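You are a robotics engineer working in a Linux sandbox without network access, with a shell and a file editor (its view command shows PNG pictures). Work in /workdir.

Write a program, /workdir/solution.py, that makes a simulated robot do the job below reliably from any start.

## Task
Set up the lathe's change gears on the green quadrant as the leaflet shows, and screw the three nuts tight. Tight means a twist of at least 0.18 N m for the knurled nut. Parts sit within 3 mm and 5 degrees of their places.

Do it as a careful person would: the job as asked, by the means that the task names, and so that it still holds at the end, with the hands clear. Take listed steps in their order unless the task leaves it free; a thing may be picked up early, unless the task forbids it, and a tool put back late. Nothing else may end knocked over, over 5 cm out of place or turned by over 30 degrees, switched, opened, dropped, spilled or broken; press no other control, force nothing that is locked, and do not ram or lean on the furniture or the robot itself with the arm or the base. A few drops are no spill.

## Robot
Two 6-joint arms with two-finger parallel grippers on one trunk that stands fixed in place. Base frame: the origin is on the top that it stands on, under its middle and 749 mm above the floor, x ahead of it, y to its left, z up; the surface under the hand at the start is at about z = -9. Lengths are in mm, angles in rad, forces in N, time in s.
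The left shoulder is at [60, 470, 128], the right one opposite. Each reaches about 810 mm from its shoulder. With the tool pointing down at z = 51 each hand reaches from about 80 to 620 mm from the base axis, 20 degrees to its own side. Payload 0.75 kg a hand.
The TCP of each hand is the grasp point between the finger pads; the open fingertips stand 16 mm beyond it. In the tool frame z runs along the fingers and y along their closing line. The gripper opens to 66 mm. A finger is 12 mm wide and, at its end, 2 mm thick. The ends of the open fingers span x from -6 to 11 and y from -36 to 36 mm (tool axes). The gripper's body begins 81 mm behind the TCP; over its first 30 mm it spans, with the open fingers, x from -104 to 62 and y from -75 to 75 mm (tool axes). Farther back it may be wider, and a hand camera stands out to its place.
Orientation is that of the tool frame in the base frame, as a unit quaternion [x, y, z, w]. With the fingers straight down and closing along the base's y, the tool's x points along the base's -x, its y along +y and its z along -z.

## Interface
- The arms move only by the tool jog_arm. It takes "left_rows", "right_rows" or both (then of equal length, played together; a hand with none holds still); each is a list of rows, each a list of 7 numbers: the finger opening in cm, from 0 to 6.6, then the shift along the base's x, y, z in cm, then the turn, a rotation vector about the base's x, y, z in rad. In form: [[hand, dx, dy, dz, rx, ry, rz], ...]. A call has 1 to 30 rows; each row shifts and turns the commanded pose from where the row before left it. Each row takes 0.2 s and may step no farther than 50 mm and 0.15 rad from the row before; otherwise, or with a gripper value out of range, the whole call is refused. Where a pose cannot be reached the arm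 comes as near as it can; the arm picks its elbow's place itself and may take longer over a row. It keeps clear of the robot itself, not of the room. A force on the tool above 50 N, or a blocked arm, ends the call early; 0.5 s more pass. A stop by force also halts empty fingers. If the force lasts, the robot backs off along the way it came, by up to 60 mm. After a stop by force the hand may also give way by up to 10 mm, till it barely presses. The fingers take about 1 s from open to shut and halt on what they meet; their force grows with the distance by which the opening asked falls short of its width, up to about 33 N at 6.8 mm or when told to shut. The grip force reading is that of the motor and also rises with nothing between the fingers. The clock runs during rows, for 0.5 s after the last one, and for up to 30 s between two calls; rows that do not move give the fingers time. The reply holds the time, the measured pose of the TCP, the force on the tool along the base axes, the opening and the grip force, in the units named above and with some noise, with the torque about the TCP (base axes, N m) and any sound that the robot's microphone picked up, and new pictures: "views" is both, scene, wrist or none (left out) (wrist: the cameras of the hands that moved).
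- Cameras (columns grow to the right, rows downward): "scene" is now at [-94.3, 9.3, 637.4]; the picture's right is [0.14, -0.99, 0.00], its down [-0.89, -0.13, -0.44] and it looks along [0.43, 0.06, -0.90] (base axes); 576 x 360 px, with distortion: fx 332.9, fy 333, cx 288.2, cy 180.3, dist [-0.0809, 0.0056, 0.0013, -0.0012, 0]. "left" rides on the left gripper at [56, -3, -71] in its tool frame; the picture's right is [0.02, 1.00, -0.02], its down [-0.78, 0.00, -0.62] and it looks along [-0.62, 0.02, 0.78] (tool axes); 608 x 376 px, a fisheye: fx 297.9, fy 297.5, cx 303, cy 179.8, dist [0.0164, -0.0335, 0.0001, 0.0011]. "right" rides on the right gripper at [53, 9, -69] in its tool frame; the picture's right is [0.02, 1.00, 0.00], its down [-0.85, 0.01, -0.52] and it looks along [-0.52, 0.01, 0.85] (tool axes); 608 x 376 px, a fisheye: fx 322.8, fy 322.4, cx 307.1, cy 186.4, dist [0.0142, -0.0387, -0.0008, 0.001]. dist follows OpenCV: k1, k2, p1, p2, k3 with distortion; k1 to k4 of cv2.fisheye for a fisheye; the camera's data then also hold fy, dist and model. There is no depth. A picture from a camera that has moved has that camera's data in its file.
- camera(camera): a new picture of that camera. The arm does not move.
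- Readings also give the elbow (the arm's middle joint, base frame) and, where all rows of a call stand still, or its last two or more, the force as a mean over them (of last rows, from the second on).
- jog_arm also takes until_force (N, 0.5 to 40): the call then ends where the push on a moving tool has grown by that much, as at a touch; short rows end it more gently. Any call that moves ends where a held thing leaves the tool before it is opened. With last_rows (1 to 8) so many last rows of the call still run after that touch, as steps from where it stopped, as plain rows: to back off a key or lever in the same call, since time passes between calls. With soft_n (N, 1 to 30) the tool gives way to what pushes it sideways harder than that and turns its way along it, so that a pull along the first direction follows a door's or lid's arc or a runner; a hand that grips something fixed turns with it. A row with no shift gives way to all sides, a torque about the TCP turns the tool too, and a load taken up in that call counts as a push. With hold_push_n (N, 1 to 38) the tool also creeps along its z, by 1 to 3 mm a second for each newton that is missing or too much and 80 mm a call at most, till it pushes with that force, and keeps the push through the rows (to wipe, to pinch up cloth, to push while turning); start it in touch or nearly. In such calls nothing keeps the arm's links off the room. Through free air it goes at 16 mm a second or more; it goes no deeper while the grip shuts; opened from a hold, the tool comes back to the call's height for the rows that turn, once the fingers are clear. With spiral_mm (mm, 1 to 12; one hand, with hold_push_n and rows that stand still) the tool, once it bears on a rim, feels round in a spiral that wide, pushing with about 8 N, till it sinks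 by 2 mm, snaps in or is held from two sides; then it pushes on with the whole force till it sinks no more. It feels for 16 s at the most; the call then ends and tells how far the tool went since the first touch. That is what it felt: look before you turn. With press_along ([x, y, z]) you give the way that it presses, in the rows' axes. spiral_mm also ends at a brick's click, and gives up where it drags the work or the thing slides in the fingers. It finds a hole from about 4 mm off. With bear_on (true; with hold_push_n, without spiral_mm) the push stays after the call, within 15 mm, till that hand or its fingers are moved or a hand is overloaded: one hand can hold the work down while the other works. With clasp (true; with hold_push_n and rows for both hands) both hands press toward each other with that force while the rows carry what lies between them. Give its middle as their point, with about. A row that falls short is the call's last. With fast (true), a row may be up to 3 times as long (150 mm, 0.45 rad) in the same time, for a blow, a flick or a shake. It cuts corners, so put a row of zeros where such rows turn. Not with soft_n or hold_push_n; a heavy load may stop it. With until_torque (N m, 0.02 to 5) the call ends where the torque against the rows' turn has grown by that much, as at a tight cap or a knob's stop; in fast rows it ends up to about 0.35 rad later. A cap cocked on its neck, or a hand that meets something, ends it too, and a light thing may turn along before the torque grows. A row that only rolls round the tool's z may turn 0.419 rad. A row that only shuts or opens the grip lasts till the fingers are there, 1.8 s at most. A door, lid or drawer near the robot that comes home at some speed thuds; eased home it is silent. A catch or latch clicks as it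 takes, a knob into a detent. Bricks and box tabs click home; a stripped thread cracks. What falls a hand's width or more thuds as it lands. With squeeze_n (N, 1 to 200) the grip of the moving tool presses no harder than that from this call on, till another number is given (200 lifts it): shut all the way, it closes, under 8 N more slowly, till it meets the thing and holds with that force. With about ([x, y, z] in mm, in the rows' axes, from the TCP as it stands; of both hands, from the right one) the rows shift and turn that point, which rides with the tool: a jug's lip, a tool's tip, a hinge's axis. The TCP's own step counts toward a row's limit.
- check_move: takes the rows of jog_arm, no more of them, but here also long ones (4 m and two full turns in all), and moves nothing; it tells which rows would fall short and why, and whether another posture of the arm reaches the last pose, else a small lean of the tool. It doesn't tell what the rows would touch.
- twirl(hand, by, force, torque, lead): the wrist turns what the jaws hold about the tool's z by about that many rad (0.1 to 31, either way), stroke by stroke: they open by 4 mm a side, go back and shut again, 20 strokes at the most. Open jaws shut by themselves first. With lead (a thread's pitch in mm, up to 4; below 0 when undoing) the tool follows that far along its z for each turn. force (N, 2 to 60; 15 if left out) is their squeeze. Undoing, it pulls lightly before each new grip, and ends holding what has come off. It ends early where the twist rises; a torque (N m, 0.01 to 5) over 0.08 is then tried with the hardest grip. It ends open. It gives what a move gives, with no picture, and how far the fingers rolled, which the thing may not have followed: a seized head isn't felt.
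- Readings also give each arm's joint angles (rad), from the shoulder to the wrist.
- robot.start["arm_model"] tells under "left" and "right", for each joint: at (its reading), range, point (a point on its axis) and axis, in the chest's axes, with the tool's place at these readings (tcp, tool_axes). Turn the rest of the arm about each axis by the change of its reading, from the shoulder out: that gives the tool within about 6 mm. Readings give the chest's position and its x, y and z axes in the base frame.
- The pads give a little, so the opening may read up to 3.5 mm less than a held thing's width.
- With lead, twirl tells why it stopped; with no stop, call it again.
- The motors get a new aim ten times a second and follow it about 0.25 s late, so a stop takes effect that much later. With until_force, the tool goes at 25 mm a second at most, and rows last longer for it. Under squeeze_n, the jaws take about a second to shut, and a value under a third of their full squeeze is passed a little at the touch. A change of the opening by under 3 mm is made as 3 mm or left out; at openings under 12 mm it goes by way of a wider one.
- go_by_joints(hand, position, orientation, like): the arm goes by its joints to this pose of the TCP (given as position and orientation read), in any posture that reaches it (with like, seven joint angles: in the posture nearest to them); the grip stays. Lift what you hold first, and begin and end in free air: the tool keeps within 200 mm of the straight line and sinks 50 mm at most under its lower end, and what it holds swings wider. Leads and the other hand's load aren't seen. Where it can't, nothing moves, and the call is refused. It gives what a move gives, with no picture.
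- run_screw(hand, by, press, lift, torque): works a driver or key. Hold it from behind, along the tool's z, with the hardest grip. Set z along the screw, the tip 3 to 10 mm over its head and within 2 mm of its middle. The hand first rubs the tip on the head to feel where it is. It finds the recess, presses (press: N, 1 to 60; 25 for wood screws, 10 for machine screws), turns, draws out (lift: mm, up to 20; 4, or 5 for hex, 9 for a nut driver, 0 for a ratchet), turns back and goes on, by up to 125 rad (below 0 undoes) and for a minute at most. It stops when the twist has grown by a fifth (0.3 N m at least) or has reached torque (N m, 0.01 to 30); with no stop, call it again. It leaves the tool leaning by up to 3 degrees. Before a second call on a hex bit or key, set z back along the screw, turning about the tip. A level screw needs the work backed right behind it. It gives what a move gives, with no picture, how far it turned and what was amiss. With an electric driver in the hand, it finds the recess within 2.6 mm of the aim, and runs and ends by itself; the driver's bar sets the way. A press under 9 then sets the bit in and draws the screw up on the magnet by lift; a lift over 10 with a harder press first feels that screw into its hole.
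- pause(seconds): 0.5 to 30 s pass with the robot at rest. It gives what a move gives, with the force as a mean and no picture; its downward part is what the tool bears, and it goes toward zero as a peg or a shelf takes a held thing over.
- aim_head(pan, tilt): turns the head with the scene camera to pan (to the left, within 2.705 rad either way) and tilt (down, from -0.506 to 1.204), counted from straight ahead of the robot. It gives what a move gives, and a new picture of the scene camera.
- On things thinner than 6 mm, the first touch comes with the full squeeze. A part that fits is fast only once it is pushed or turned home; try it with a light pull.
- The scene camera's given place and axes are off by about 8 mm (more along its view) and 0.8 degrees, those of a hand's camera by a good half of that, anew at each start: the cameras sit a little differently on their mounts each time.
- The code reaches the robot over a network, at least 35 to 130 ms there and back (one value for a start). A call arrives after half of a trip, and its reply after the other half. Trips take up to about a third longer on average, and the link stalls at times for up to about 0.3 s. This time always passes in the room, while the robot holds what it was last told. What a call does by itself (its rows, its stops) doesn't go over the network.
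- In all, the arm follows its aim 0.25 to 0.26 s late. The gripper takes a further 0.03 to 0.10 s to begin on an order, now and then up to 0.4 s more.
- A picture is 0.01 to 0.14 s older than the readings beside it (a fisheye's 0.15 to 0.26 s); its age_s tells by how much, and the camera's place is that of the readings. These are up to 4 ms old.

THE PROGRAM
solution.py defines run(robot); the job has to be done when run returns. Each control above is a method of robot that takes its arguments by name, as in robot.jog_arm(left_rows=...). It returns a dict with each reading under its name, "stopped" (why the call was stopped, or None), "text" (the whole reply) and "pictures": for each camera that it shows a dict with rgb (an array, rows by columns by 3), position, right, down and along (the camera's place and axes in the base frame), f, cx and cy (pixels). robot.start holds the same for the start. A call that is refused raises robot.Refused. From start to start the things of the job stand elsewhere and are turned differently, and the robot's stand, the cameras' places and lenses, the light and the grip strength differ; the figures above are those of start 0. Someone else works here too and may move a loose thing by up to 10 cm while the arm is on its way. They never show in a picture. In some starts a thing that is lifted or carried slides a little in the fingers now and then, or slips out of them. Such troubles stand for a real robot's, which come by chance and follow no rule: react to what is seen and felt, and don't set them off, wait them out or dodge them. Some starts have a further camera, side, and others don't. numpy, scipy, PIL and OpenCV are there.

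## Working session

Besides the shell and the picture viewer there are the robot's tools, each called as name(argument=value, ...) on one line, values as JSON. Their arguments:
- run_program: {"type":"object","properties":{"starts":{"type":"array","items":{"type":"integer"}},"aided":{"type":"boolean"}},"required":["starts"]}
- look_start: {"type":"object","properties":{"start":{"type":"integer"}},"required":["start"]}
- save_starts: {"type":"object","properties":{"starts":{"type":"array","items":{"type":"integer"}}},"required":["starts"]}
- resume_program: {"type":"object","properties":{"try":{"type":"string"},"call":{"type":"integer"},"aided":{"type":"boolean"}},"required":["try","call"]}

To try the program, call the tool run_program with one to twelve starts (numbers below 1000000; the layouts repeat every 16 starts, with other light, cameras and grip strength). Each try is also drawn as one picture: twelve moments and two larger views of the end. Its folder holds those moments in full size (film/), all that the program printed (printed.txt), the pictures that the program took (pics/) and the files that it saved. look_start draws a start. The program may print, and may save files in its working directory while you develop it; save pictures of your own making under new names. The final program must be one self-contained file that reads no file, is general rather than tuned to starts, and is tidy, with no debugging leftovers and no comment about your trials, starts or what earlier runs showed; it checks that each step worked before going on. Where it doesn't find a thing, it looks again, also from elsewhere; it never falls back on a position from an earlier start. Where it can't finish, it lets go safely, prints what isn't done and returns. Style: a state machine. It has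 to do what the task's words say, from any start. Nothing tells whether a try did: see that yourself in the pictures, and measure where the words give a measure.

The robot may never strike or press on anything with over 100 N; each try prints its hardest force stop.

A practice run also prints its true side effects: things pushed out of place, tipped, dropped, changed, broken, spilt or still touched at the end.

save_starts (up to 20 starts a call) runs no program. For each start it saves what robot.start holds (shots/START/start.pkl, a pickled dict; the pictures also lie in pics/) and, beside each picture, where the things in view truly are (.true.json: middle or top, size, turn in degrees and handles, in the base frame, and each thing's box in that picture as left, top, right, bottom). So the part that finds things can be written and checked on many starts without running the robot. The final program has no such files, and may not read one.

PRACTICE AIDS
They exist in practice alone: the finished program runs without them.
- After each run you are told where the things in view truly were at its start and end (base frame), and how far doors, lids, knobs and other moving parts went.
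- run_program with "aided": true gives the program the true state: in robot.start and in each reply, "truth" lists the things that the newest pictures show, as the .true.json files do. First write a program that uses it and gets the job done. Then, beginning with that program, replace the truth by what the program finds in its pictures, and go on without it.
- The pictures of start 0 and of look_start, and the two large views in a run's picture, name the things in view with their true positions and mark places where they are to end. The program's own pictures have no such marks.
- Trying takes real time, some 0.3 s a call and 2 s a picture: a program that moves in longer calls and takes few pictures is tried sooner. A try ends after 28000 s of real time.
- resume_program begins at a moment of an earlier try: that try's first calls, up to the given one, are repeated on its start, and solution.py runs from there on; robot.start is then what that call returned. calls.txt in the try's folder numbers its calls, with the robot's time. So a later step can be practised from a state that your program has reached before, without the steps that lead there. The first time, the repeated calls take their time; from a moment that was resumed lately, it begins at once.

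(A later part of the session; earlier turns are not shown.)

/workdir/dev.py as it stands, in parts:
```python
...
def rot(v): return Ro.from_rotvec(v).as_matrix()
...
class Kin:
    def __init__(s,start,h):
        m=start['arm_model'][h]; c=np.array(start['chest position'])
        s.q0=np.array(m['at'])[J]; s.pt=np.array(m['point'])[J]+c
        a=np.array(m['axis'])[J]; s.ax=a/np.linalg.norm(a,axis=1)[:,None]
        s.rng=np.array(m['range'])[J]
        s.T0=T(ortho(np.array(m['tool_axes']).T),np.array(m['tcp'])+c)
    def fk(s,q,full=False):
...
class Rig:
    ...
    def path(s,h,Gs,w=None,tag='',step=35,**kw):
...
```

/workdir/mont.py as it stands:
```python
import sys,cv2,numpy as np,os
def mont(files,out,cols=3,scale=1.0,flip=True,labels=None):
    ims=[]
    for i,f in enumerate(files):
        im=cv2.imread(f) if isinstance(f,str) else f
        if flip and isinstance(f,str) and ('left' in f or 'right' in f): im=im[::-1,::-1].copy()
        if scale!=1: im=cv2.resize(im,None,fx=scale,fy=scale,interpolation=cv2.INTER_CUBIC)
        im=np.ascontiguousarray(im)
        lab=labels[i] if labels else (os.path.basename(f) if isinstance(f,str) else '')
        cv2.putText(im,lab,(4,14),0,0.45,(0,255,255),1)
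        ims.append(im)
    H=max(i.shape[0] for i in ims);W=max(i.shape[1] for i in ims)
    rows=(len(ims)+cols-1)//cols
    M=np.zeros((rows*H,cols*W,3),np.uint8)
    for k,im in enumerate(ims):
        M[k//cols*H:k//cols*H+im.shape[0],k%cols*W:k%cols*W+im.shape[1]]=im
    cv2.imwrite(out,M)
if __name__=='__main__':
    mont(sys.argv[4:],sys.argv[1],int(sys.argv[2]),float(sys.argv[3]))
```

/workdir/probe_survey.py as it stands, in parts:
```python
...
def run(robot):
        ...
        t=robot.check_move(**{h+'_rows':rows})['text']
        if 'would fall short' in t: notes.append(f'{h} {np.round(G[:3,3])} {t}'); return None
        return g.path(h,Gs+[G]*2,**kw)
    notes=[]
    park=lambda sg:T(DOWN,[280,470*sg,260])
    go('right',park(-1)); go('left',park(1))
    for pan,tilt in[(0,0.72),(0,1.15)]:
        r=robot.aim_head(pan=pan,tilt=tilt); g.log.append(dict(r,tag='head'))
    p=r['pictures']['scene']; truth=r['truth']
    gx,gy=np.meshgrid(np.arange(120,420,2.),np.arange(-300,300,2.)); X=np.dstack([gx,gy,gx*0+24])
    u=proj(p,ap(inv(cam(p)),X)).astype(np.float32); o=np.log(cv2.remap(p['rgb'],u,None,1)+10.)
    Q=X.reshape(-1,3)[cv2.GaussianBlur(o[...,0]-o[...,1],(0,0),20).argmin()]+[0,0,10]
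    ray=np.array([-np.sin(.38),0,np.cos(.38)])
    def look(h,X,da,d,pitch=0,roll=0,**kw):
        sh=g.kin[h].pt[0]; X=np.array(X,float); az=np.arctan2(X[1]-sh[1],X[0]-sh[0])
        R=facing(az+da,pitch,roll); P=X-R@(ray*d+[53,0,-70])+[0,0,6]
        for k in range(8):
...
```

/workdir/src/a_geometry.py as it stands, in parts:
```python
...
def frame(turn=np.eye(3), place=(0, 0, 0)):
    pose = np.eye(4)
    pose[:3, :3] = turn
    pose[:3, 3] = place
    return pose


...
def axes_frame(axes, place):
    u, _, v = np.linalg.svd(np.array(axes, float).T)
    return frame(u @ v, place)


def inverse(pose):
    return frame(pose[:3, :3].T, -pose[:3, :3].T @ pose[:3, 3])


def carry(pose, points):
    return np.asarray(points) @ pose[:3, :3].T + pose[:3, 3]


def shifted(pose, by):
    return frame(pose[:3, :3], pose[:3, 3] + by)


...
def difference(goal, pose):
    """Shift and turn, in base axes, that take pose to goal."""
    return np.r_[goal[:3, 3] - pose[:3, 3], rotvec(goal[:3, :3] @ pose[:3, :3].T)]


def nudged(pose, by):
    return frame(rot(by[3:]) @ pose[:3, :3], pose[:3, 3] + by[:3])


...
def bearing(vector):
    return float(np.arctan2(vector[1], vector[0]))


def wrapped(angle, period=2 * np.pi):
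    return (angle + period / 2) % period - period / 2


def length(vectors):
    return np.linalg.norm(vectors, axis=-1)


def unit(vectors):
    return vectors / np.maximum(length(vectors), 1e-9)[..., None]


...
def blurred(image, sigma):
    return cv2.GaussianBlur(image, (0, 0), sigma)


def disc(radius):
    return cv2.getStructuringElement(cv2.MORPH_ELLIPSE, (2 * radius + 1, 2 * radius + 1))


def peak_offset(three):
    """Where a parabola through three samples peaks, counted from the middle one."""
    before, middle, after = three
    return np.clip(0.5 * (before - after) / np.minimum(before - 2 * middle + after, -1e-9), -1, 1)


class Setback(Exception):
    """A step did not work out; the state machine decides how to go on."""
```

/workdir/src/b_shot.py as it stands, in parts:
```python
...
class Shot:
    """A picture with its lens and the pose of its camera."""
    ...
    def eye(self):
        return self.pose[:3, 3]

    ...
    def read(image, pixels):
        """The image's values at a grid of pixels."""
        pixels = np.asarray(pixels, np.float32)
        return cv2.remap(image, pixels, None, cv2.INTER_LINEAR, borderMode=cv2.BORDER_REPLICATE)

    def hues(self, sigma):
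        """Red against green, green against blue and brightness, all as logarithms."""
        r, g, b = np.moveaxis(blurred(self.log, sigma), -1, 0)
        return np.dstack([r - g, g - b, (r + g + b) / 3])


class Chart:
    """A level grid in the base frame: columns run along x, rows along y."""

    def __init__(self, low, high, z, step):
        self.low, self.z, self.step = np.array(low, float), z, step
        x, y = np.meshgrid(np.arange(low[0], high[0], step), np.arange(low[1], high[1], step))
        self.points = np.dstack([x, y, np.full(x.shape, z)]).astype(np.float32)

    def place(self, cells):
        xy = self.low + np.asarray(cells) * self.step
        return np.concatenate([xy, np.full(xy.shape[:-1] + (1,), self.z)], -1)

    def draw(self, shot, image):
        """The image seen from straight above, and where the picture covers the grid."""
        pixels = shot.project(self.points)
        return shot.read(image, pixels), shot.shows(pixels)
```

```bash
cd /workdir
cat > build.sh <<'EOF'
#!/bin/sh
cd /workdir; cat src/*.py > gears.py
EOF
chmod +x build.sh
cat > src/c_model.py <<'EOF'
# ---------------------------------------------------------------- arm model

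class ArmModel:
    """An arm's kinematics, and the errors by which the true hand differs from the read one."""

    MOVING = [0, 1, 3, 4, 5, 6]
    # How large the errors may be: joint zeros, bending under gravity, the camera's seat.
    SPREAD = np.r_[0.015, 0.01, 0.01, 0.05, 0.04, 0.08, 0.006, 0.008, 0.004, 0.004,
                   5, 5, 8, 0.006, 0.006, 0.006]
    LEAST_ELBOW = 0.3

    def __init__(self, start, hand):
        model, chest = start["arm_model"][hand], np.array(start["chest position"])
        self.zero = np.array(model["at"])[self.MOVING]
        self.limits = np.array(model["range"])[self.MOVING]
        self.points = np.array(model["point"])[self.MOVING] + chest
        self.axes = unit(np.array(model["axis"])[self.MOVING])
        self.tool = axes_frame(model["tool_axes"], np.array(model["tcp"]) + chest)
        self.shoulder = self.points[1]
        self.side = float(np.sign(self.shoulder[1]))
        self.mount = inverse(self.tool) @ Shot(start["pictures"][hand]).told
        self.errors = np.zeros(len(self.SPREAD))

    def chain(self, joints):
        pose, points, axes = np.eye(4), [], []
        for point, axis, angle in zip(self.points, self.axes, joints - self.zero):
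            points.append(carry(pose, point))
            axes.append(pose[:3, :3] @ axis)
            turn = rot(axis * angle)
            pose = pose @ frame(turn, point - turn @ point)
        return pose @ self.tool, np.array(points), np.array(axes)

    def read_pose(self, joints):
        return self.chain(joints)[0]

    def jacobian(self, joints):
        pose, points, axes = self.chain(joints)
        return np.vstack([np.cross(axes, pose[:3, 3] - points).T, axes.T])

    def true_pose(self, joints):
        pose, points, axes = self.chain(joints)
        arms = np.array([points[4], points[4], pose[:3, 3], pose[:3, 3]]) - points[1:5]
        levers = (arms[:, 0] * axes[1:5, 1] - arms[:, 1] * axes[1:5, 0]) / 300
        return self.read_pose(joints + self.errors[:6] + np.r_[0, levers * self.errors[6:10], 0])

    def seat(self):
        return frame(rot(self.errors[13:]), self.errors[10:13])

    def camera_pose(self, shot):
        return self.true_pose(shot.joints) @ inverse(self.read_pose(shot.joints)) @ shot.told @ self.seat()

    def outward(self, place):
        return bearing(place[:2] - self.shoulder[:2])

    def stretch(self, place):
        return length(np.asarray(place)[..., :2] - self.shoulder[:2])

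    def solve(self, goal, near=None):
        """Joint readings at which the hand truly has this pose, or None if it is out of reach."""
        if near is None:
            out = self.outward(goal[:3, 3])
            near = [-self.side * out, 0.2, 1.5, 0, 1.3, self.side * wrapped(bearing(goal[:3, 1]) - np.pi / 2 - out)]
        joints, weight = np.array(near, float), np.repeat([1.0, 200.0], 3)
        for _ in range(40):
            miss = difference(goal, self.true_pose(joints)) * weight
            if np.abs(miss).max() < 0.02:
                inside = (joints > self.limits[:, 0] + 0.05) & (joints < self.limits[:, 1] - 0.05)
                return joints if inside.all() and joints[2] > self.LEAST_ELBOW else None
            slope = self.jacobian(joints + self.errors[:6]) * weight[:, None]
            step = np.linalg.solve(slope.T @ slope + 10 * np.eye(6), slope.T @ miss)
            joints += step * min(1, 0.3 / np.abs(step).max())
            joints[2] = max(joints[2], self.LEAST_ELBOW - 0.05)
        return None


EOF
cat > src/e_calib.py <<'EOF'
# ---------------------------------------------------------------- calibration on the bench's grain

def bare_wood(shot):
    """Where a picture shows the bench top itself."""
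    hues = shot.hues(1.0)
    if shot.arm:
        free = ~shot.fingers()
        sample = hues[:140][free[:140]]
    else:
        free = np.ones(hues.shape[:2], bool)
        sample = Chart((60, -330), (420, 330), 0, 5).draw(shot, hues)[0].reshape(-1, 3)
    wood = (np.abs(hues - np.median(sample, axis=0)) < (0.09, 0.17, 0.6)).all(-1) & free
    wood = cv2.morphologyEx(wood.astype(np.uint8), cv2.MORPH_CLOSE, disc(1))
    return cv2.erode(wood, disc(3 if shot.arm else 1)), free.astype(np.uint8)


def grain(shot, usable, chart):
    """The bench's markings seen from above, and where they are known."""
    grey = blurred(shot.log.mean(-1), 0.7 * chart.step if shot.arm else 0.4)
    drawn, known = chart.draw(shot, np.dstack([grey, usable.astype(np.float32)]))
    steep = length(chart.points[..., :2] - shot.eye[:2]) < 1.4 * (shot.eye[2] - chart.z)
    known = (known & steep & (drawn[..., 1] > 0.9)).astype(np.float32)
    fine, broad = (blurred(drawn[..., 0] * known, s) / (blurred(known, s) + 1e-4) for s in (0.9, 4.0))
    return np.clip(fine - broad, -0.15, 0.15) * known, known


def find_marks(reference, marks, view, half, reach):
    """Where the marks of a reference chart lie in another one: their numbers and cells."""
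    image, known = view
    whole = cv2.blur(known, (2 * half + 1,) * 2) > 0.9
    numbers, cells, wide = [], [], half + reach
    image = np.pad(image, wide)
    for number, (x, y) in enumerate(marks):
        if not whole[y, x]:
            continue
        patch = reference[y - half:y + half + 1, x - half:x + half + 1]
        score = cv2.matchTemplate(image[y:y + 2 * wide + 1, x:x + 2 * wide + 1], patch, cv2.TM_CCOEFF_NORMED)
        _, best, _, (i, j) = cv2.minMaxLoc(score)
        if best > (0.5 if reach > half else 0.7) and 0 < min(i, j) and max(i, j) < 2 * reach:
            numbers.append(number)
            cells.append((x + i - reach + peak_offset(score[j, i - 1:i + 2]),
                          y + j - reach + peak_offset(score[j - 1:j + 2, i])))
    return np.array(numbers, int), np.reshape(cells, (-1, 2))


class Calibration:
    """Finds the arms' errors, the scene camera's pose and the bench's height: those with which
    all pictures put the bench's markings in the same places."""

    SCENE_SPREAD = np.r_[8, 8, 10, 0.014, 0.014, 0.014]
    SHOT_SPREAD = np.r_[0.25, 0.25, 0.25, 0.001, 0.001, 0.001]
    PASSES = ((2.5, 20), (2.0, 6), (1.0, 6), (1.0, 3))

    def __init__(self, arms, scene, shots, bench):
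        self.arms, self.shots, self.bench = arms, [scene] + shots, bench
        self.first_bench = bench
        self.spread = np.concatenate([[10], *(arm.SPREAD for arm in arms), self.SCENE_SPREAD,
                                      np.tile(self.SHOT_SPREAD, len(shots))])
        self.values = np.zeros(len(self.spread))
        self.shared = len(self.spread) - 6 * len(self.shots)

    def apply(self, values):
        values = values * self.spread
        self.bench = self.first_bench + values[0]
        for arm, errors in zip(self.arms, np.split(values[1:self.shared], len(self.arms))):
            arm.errors = errors
        for shot, own in zip(self.shots, values[self.shared:].reshape(-1, 6)):
            shot.pose = nudged(shot.arm.camera_pose(shot) if shot.arm else shot.told, own)
        return np.array([shifted(shot.pose, -self.bench * UP) for shot in self.shots])

    def influence(self):
        """How each unknown moves each camera against the bench."""
        base, columns = self.apply(self.values), []
        for k in range(self.shared):
            moved = self.apply(self.values + 0.01 * np.eye(len(self.values))[k])
            columns.append(np.concatenate([difference(a, b) for a, b in zip(moved, base)]) / 0.01)
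        return np.hstack([np.array(columns).T, np.diag(self.spread[self.shared:])])

    def sightings(self, masks, step, reach):
        chart, half = Chart((-20, -480), (540, 480), self.bench, step), 10
        rough = step > 1
        views = [grain(shot, mask[rough], chart) for shot, mask in zip(self.shots, masks)]
        sources = views[:1] if rough else views[1:]
        count = sum(known for _, known in sources)
        reference = sum(image for image, _ in sources) / np.maximum(count, 1)
        covered = (count > (0 if rough else 1)).astype(np.uint8)
        covered = cv2.erode(covered, np.ones((2 * half + 1,) * 2), borderValue=0)
        corners = cv2.goodFeaturesToTrack(reference, 500, 0.001, 7 if rough else 10, mask=covered, blockSize=7)
        if corners is None:
            raise Setback("the bench shows no markings")
        marks = corners[:, 0].astype(int)
        shots, numbers, rays = [], [], []
        for k, (shot, view) in enumerate(zip(self.shots, views)):
            found, cells = find_marks(reference, marks, view, half, reach)
            shots.append(np.full(len(found), k))
            numbers.append(found)
            rays.append((chart.place(cells) - shot.eye) @ shot.pose[:3, :3])
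        return np.concatenate(shots), np.concatenate(numbers), np.vstack(rays)

    def adjust(self, shots, marks, rays, tolerances):
        """Robust least squares; each mark lies at the weighted mean of its sightings."""
        count, rows = len(self.shots), np.arange(len(shots))
        trust = np.where(shots == 0, 5.0 if tolerances[-1] > 1 else 0.2, 1.0)
        weight = trust
        for tolerance in tolerances:
            influence, poses = self.influence(), self.apply(self.values)[shots]
            way = np.einsum("nij,nj->ni", poses[:, :3, :3], rays)
            way *= -poses[:, 2, 3:] / way[:, 2:]
            slide = np.eye(3)[:2] - (way[:, :2] / way[:, 2:])[:, :, None] * UP
            swing = slide @ np.cross(np.eye(3), way[:, None, :]).transpose(0, 2, 1)
            slope = np.zeros((len(rows), count, 2, 6))
            slope[rows, shots] = np.concatenate([slide, swing], -1)
            table = np.concatenate([slope.transpose(0, 2, 1, 3).reshape(len(rows), 2, -1),
                                    (poses[:, :2, 3] + way[:, :2])[:, :, None]], -1)
            sums = np.zeros((marks.max() + 1,) + table.shape[1:])
            np.add.at(sums, marks, table * weight[:, None, None])
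            table -= sums[marks] / np.bincount(marks, weight)[marks, None, None]
            miss = length(table[:, :, -1])
            weight = trust / (1 + (miss / tolerance) ** 2 * np.minimum(trust, 1)) ** 2
            table = (table * np.sqrt(weight)[:, None, None] / tolerance).reshape(2 * len(rows), -1)
            normal = influence.T @ (table[:, :-1].T @ table)
            self.values -= np.linalg.solve(normal[:, :-1] @ influence + np.eye(len(self.values)),
                                           normal[:, -1] + self.values)
        self.apply(self.values)
        shared = np.bincount(marks)[marks] > 2
        return np.bincount(shots[shared & (miss < 0.6)], minlength=count)

    def solve(self):
        """Fits everything; returns how many markings agree in each hand picture."""
        masks = [bare_wood(shot) for shot in self.shots]
        for step, reach in self.PASSES:
            tolerances = np.geomspace(0.6 * step * reach, 1.2 * step if step > 1 else 0.5, 4 + reach // 2)
            agreed = self.adjust(*self.sightings(masks, step, reach), tolerances)
        return agreed[1:]


EOF
python3 - <<'EOF'
s=open('/workdir/src/b_shot.py').read()
s=s.replace('''        return np.dstack([r - g, g - b, (r + g + b) / 3])
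''','''        return np.dstack([r - g, g - b, (r + g + b) / 3])

    def tool(self):
        """The hand's pose at this picture."""
        return self.pose @ inverse(self.arm.mount @ self.arm.seat())

    def fingers(self):
        """Where the black fingers cover the picture."""
        level = blurred(self.log.max(-1), 1.5)
        dark = (level < np.percentile(level[:140], 70) - 0.95).astype(np.uint8)
        _, labels, stats, _ = cv2.connectedComponentsWithStats(cv2.morphologyEx(dark, cv2.MORPH_OPEN, disc(2)))
        rooted = stats[:, cv2.CC_STAT_TOP] + stats[:, cv2.CC_STAT_HEIGHT] == len(dark)
        rooted[0] = False
        return cv2.dilate(rooted[labels].astype(np.uint8), disc(5)) > 0
''')
open('/workdir/src/b_shot.py','w').write(s)
EOF
./build.sh
cat > data.py <<'EOF'
from gears import *
import pickle,time,os
from mont import mont
np.set_printoptions(precision=2,suppress=True,linewidth=220)
STARTS=[0,2,4,5,6,7,8,10]
def load(s,cached=True):
    L=pickle.load(open(f'/workdir/runs/005_start{s}/log.pkl','rb'))
    arms={h:ArmModel(L[0],h) for h in('left','right')}; shots=[]
    c=f'/workdir/cal{s}.pkl'; cached=cached and os.path.exists(c)
    if cached:
        D=pickle.load(open(c,'rb'))
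        for h in arms: arms[h].errors=D[h]
    for r in L:
        h=r.get('hand')
        if h and h in r['pictures']:
            a=arms[h]; a.joints=np.array(r[h+'_joint angles'])[a.MOVING]; a.width=r[h+'_gripper_width']
            sh=Shot(r['pictures'][h],a); sh.tag=r['tag']; sh.thing=r.get('thing'); sh.hand=h; shots.append(sh)
    heads=[r for r in L if r.get('tag')=='head']; scene=Shot(heads[1]['pictures']['scene']); scene.truth=heads[1]['truth']; scene.far=Shot(heads[0]['pictures']['scene'])
    if cached:
        scene.pose=D['scene']; scene.bench=D['bench']
        for sh,P in zip([x for x in shots if x.tag=='cal'],D['poses']): sh.pose=P
    return arms,scene,shots
EOF
cat > t_cal.py <<'EOF'
from data import *
import sys
for s in map(int,sys.argv[1:]):
    arms,scene,shots=load(s,False); cal=[x for x in shots if x.tag=='cal']; t=time.time()
    C=Calibration(list(arms.values()),scene,cal,-5.); n=C.solve()
    own=(C.values*C.spread)[C.shared:].reshape(-1,6)*[1,1,1,1e3,1e3,1e3]
    print(s,'t %.0f bench %.1f'%(time.time()-t,C.bench),scene.truth[0]['foot_top_z'][0],n,'own',own[1:].std(0))
    for h,a in arms.items(): print('    ',np.round(a.errors*np.r_[[1e3]*10,1,1,1,1e3,1e3,1e3],1).tolist())
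    pickle.dump(dict({h:a.errors for h,a in arms.items()},scene=scene.pose,bench=C.bench,poses=[x.pose for x in cal]),open(f'cal{s}.pkl','wb'))
EOF
export OMP_NUM_THREADS=1 OPENBLAS_NUM_THREADS=1; (python3 t_cal.py 0 2 4 5 > a.txt 2>&1 &  python3 t_cal.py 6 7 8 10 > b.txt 2>&1; wait); cat a.txt b.txt
```

```text
0 t 13 bench -9.9 -9.0 [121 106  85 139 105  69  41  83  82 120 185 162 102 152 114  66  64  91 122 177] own [0.14 0.15 0.2  0.62 0.4  0.88]
     [34.6, 19.7, -6.4, -88.5, -30.1, -45.2, -1.0, -8.2, -0.6, 2.6, 0.0, 0.3, -4.5, -3.3, -3.0, -1.8]
     [-16.9, 7.1, 0.2, 17.6, 9.6, -145.7, -1.3, -3.5, -2.1, -1.0, -4.7, 2.9, 0.5, 4.1, -1.9, -1.6]
2 t 12 bench -5.5 -6.0 [168 179 111 127 103  51  62  56  78 161 149 149  84 116  82  72  78  72 103 132] own [0.09 0.1  0.24 0.67 0.35 0.34]
     [2.8, 0.1, -1.9, -12.3, -25.1, 19.1, 0.3, 5.1, -0.0, 1.1, 1.4, -0.8, 8.7, -7.4, -2.7, -2.1]
     [-13.8, -5.9, 4.0, 45.0, -30.0, 24.4, 2.0, 2.7, -1.1, -2.8, 1.6, 2.3, 7.4, 3.2, 5.0, 2.6]
4 t 12 bench 0.8 -1.0 [136 129 114 145  88  79  72  88  95 156 121 104  87 103  63  80  47  70  73 135] own [0.09 0.12 0.17 0.65 0.43 1.08]
     [16.2, -4.2, -2.2, 2.5, -27.5, 18.9, 0.4, 0.8, -1.3, -3.1, 5.3, 2.6, -10.3, 1.5, -4.4, -3.3]
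     [-26.4, -10.9, 4.8, 34.2, 37.7, -23.1, 4.5, 1.6, -3.8, 2.0, -0.8, 8.6, 2.6, 3.3, 6.0, 4.2]
5 t 12 bench 1.3 0.0 [ 83 115  57 102  74  49  49  62  80  73 156 128  90  75  46  40  27  39  52 123] own [0.1  0.1  0.12 0.56 0.41 0.5 ]
     [0.6, -7.3, -0.6, 11.2, -0.1, -9.5, 1.9, 0.8, 1.8, -2.2, -1.0, 5.3, -3.3, 1.6, -2.6, -1.2]
     [-0.2, -2.0, 0.1, -7.7, 17.1, -3.0, 1.3, -0.5, -2.8, 2.2, -5.9, 1.1, 0.9, 3.0, -2.8, -2.1]
Traceback (most recent call last):
  File "/workdir/t_cal.py", line 7, in <module>
    print(s,'t %.0f bench %.1f'%(time.time()-t,C.bench),scene.truth[0]['foot_top_z'][0],n,'own',own[1:].std(0))
                                                        ~~~~~~~~~~~^^^
IndexError: list index out of range
```

```bash
cd /workdir && ls && cat build.sh && wc -l src/*
```

```text
__pycache__
a.txt
an1.py
an2.py
an3.py
b.txt
build.sh
cal0.pkl
cal2.pkl
cal4.pkl
cal5.pkl
data.py
dev.py
gears.py
mont.py
pics
probe_survey.py
runs
sfm.py
sfm0.pkl
sfm1.pkl
sfm3.pkl
sfm9.pkl
shots
solution.py
src
start0
t_cal.py
view
#!/bin/sh
cd /workdir; cat src/*.py > gears.py
  107 src/a_geometry.py
   91 src/b_shot.py
   75 src/c_model.py
  136 src/e_calib.py
  409 total
```

```bash
cd /workdir && cat src/a_geometry.py src/b_shot.py src/c_model.py
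```

```text
import cv2
import numpy as np
from scipy.spatial.transform import Rotation

# ---------------------------------------------------------------- geometry

UP = np.array([0.0, 0.0, 1.0])
DOWN = np.diag([-1.0, 1.0, -1.0])


def rot(vector):
    return cv2.Rodrigues(np.asarray(vector, float))[0]


def rotvec(matrix):
    return Rotation.from_matrix(matrix).as_rotvec()


def frame(turn=np.eye(3), place=(0, 0, 0)):
    pose = np.eye(4)
    pose[:3, :3] = turn
    pose[:3, 3] = place
    return pose


def flat_frame(x, y, z, yaw):
    return frame(rot([0, 0, yaw]), [x, y, z])


def axes_frame(axes, place):
    u, _, v = np.linalg.svd(np.array(axes, float).T)
    return frame(u @ v, place)


def inverse(pose):
    return frame(pose[:3, :3].T, -pose[:3, :3].T @ pose[:3, 3])


def carry(pose, points):
    return np.asarray(points) @ pose[:3, :3].T + pose[:3, 3]


def shifted(pose, by):
    return frame(pose[:3, :3], pose[:3, 3] + by)


def at_height(pose, z):
    return shifted(pose, (z - pose[2, 3]) * UP)


def difference(goal, pose):
    """Shift and turn, in base axes, that take pose to goal."""
    return np.r_[goal[:3, 3] - pose[:3, 3], rotvec(goal[:3, :3] @ pose[:3, :3].T)]


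def nudged(pose, by):
    return frame(rot(by[3:]) @ pose[:3, :3], pose[:3, 3] + by[:3])


def facing(yaw, pitch=0.0, roll=0.0):
    """Fingers down, with the hand's camera looking toward yaw."""
    return rot([0, 0, yaw]) @ rot([0, pitch, 0]) @ rot([roll, 0, 0]) @ DOWN


def bearing(vector):
    return float(np.arctan2(vector[1], vector[0]))


def wrapped(angle, period=2 * np.pi):
    return (angle + period / 2) % period - period / 2


def length(vectors):
    return np.linalg.norm(vectors, axis=-1)


def unit(vectors):
    return vectors / np.maximum(length(vectors), 1e-9)[..., None]


def spokes(angles):
    angles = np.asarray(angles, float)
    return np.stack([np.cos(angles), np.sin(angles), np.zeros_like(angles)], -1)


def turn_of(count):
    return np.arange(count) * 2 * np.pi / count


def blurred(image, sigma):
    return cv2.GaussianBlur(image, (0, 0), sigma)


def disc(radius):
    return cv2.getStructuringElement(cv2.MORPH_ELLIPSE, (2 * radius + 1, 2 * radius + 1))


def peak_offset(three):
    """Where a parabola through three samples peaks, counted from the middle one."""
    before, middle, after = three
    return np.clip(0.5 * (before - after) / np.minimum(before - 2 * middle + after, -1e-9), -1, 1)


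class Setback(Exception):
    """A step did not work out; the state machine decides how to go on."""


# ---------------------------------------------------------------- pictures

class Shot:
    """A picture with its lens and the pose of its camera."""

    def __init__(self, picture, arm=None):
        self.rgb = np.ascontiguousarray(picture["rgb"])
        self.focal = np.array([picture["f"], picture.get("fy", picture["f"])], float)
        self.centre = np.array([picture["cx"], picture["cy"]], float)
        self.dist = np.r_[picture.get("dist", []), np.zeros(5)][:5]
        self.fisheye = picture.get("model") == "fisheye"
        self.told = axes_frame([picture[k] for k in ("right", "down", "along")], picture["position"])
        self.pose = self.told
        self.arm = arm
        self.log = np.log(self.rgb.astype(np.float32) + 10)
        if arm:
            self.joints, self.width = arm.joints, arm.width
            self.pose = arm.camera_pose(self)

    @property
    def eye(self):
        return self.pose[:3, 3]

    def project(self, points):
        x, y, z = np.moveaxis(carry(inverse(self.pose), points), -1, 0)
        k = self.dist
        if self.fisheye:
            r = np.maximum(np.hypot(x, y), 1e-9)
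            angle = np.arctan2(r, z)
            gain = angle * np.polyval([*k[3::-1], 1], angle ** 2) / r
            a, b, outside = x * gain, y * gain, angle > 1.0
        else:
            x, y = x / np.maximum(z, 1e-3), y / np.maximum(z, 1e-3)
            a, b = self.bent(x, y)
            outside = x * x + y * y > 2.6
        pixels = np.stack([a, b], -1) * self.focal + self.centre
        return np.where(outside[..., None], -1e4, pixels)

    def bent(self, x, y):
        k, r2 = self.dist, x * x + y * y
        gain = 1 + r2 * (k[0] + r2 * (k[1] + r2 * k[4]))
        return (x * gain + 2 * k[2] * x * y + k[3] * (r2 + 2 * x * x),
                y * gain + 2 * k[3] * x * y + k[2] * (r2 + 2 * y * y))

    def shows(self, pixels, margin=2):
        size = np.array(self.rgb.shape[1::-1])
        return ((pixels >= margin) & (pixels <= size - 1 - margin)).all(-1)

    @staticmethod
    def read(image, pixels):
        """The image's values at a grid of pixels."""
        pixels = np.asarray(pixels, np.float32)
        return cv2.remap(image, pixels, None, cv2.INTER_LINEAR, borderMode=cv2.BORDER_REPLICATE)

    def hues(self, sigma):
        """Red against green, green against blue and brightness, all as logarithms."""
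        r, g, b = np.moveaxis(blurred(self.log, sigma), -1, 0)
        return np.dstack([r - g, g - b, (r + g + b) / 3])

    def tool(self):
        """The hand's pose at this picture."""
        return self.pose @ inverse(self.arm.mount @ self.arm.seat())

    def fingers(self):
        """Where the black fingers cover the picture."""
        level = blurred(self.log.max(-1), 1.5)
        dark = (level < np.percentile(level[:140], 70) - 0.95).astype(np.uint8)
        _, labels, stats, _ = cv2.connectedComponentsWithStats(cv2.morphologyEx(dark, cv2.MORPH_OPEN, disc(2)))
        rooted = stats[:, cv2.CC_STAT_TOP] + stats[:, cv2.CC_STAT_HEIGHT] == len(dark)
        rooted[0] = False
        return cv2.dilate(rooted[labels].astype(np.uint8), disc(5)) > 0


class Chart:
    """A level grid in the base frame: columns run along x, rows along y."""

    def __init__(self, low, high, z, step):
        self.low, self.z, self.step = np.array(low, float), z, step
        x, y = np.meshgrid(np.arange(low[0], high[0], step), np.arange(low[1], high[1], step))
        self.points = np.dstack([x, y, np.full(x.shape, z)]).astype(np.float32)

    def place(self, cells):
        xy = self.low + np.asarray(cells) * self.step
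        return np.concatenate([xy, np.full(xy.shape[:-1] + (1,), self.z)], -1)

    def draw(self, shot, image):
        """The image seen from straight above, and where the picture covers the grid."""
        pixels = shot.project(self.points)
        return shot.read(image, pixels), shot.shows(pixels)


# ---------------------------------------------------------------- arm model

class ArmModel:
    """An arm's kinematics, and the errors by which the true hand differs from the read one."""

    MOVING = [0, 1, 3, 4, 5, 6]
    # How large the errors may be: joint zeros, bending under gravity, the camera's seat.
    SPREAD = np.r_[0.015, 0.01, 0.01, 0.05, 0.04, 0.08, 0.006, 0.008, 0.004, 0.004,
                   5, 5, 8, 0.006, 0.006, 0.006]
    LEAST_ELBOW = 0.3

    def __init__(self, start, hand):
        model, chest = start["arm_model"][hand], np.array(start["chest position"])
        self.zero = np.array(model["at"])[self.MOVING]
        self.limits = np.array(model["range"])[self.MOVING]
        self.points = np.array(model["point"])[self.MOVING] + chest
        self.axes = unit(np.array(model["axis"])[self.MOVING])
        self.tool = axes_frame(model["tool_axes"], np.array(model["tcp"]) + chest)
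        self.shoulder = self.points[1]
        self.side = float(np.sign(self.shoulder[1]))
        self.mount = inverse(self.tool) @ Shot(start["pictures"][hand]).told
        self.errors = np.zeros(len(self.SPREAD))

    def chain(self, joints):
        pose, points, axes = np.eye(4), [], []
        for point, axis, angle in zip(self.points, self.axes, joints - self.zero):
            points.append(carry(pose, point))
            axes.append(pose[:3, :3] @ axis)
            turn = rot(axis * angle)
            pose = pose @ frame(turn, point - turn @ point)
        return pose @ self.tool, np.array(points), np.array(axes)

    def read_pose(self, joints):
        return self.chain(joints)[0]

    def jacobian(self, joints):
        pose, points, axes = self.chain(joints)
        return np.vstack([np.cross(axes, pose[:3, 3] - points).T, axes.T])

    def true_pose(self, joints):
        pose, points, axes = self.chain(joints)
        arms = np.array([points[4], points[4], pose[:3, 3], pose[:3, 3]]) - points[1:5]
        levers = (arms[:, 0] * axes[1:5, 1] - arms[:, 1] * axes[1:5, 0]) / 300
        return self.read_pose(joints + self.errors[:6] + np.r_[0, levers * self.errors[6:10], 0])

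    def seat(self):
        return frame(rot(self.errors[13:]), self.errors[10:13])

    def camera_pose(self, shot):
        return self.true_pose(shot.joints) @ inverse(self.read_pose(shot.joints)) @ shot.told @ self.seat()

    def outward(self, place):
        return bearing(place[:2] - self.shoulder[:2])

    def stretch(self, place):
        return length(np.asarray(place)[..., :2] - self.shoulder[:2])

    def solve(self, goal, near=None):
        """Joint readings at which the hand truly has this pose, or None if it is out of reach."""
        if near is None:
            out = self.outward(goal[:3, 3])
            near = [-self.side * out, 0.2, 1.5, 0, 1.3, self.side * wrapped(bearing(goal[:3, 1]) - np.pi / 2 - out)]
        joints, weight = np.array(near, float), np.repeat([1.0, 200.0], 3)
        for _ in range(40):
            miss = difference(goal, self.true_pose(joints)) * weight
            if np.abs(miss).max() < 0.02:
                inside = (joints > self.limits[:, 0] + 0.05) & (joints < self.limits[:, 1] - 0.05)
                return joints if inside.all() and joints[2] > self.LEAST_ELBOW else None
            slope = self.jacobian(joints + self.errors[:6]) * weight[:, None]
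            step = np.linalg.solve(slope.T @ slope + 10 * np.eye(6), slope.T @ miss)
            joints += step * min(1, 0.3 / np.abs(step).max())
            joints[2] = max(joints[2], self.LEAST_ELBOW - 0.05)
        return None
```

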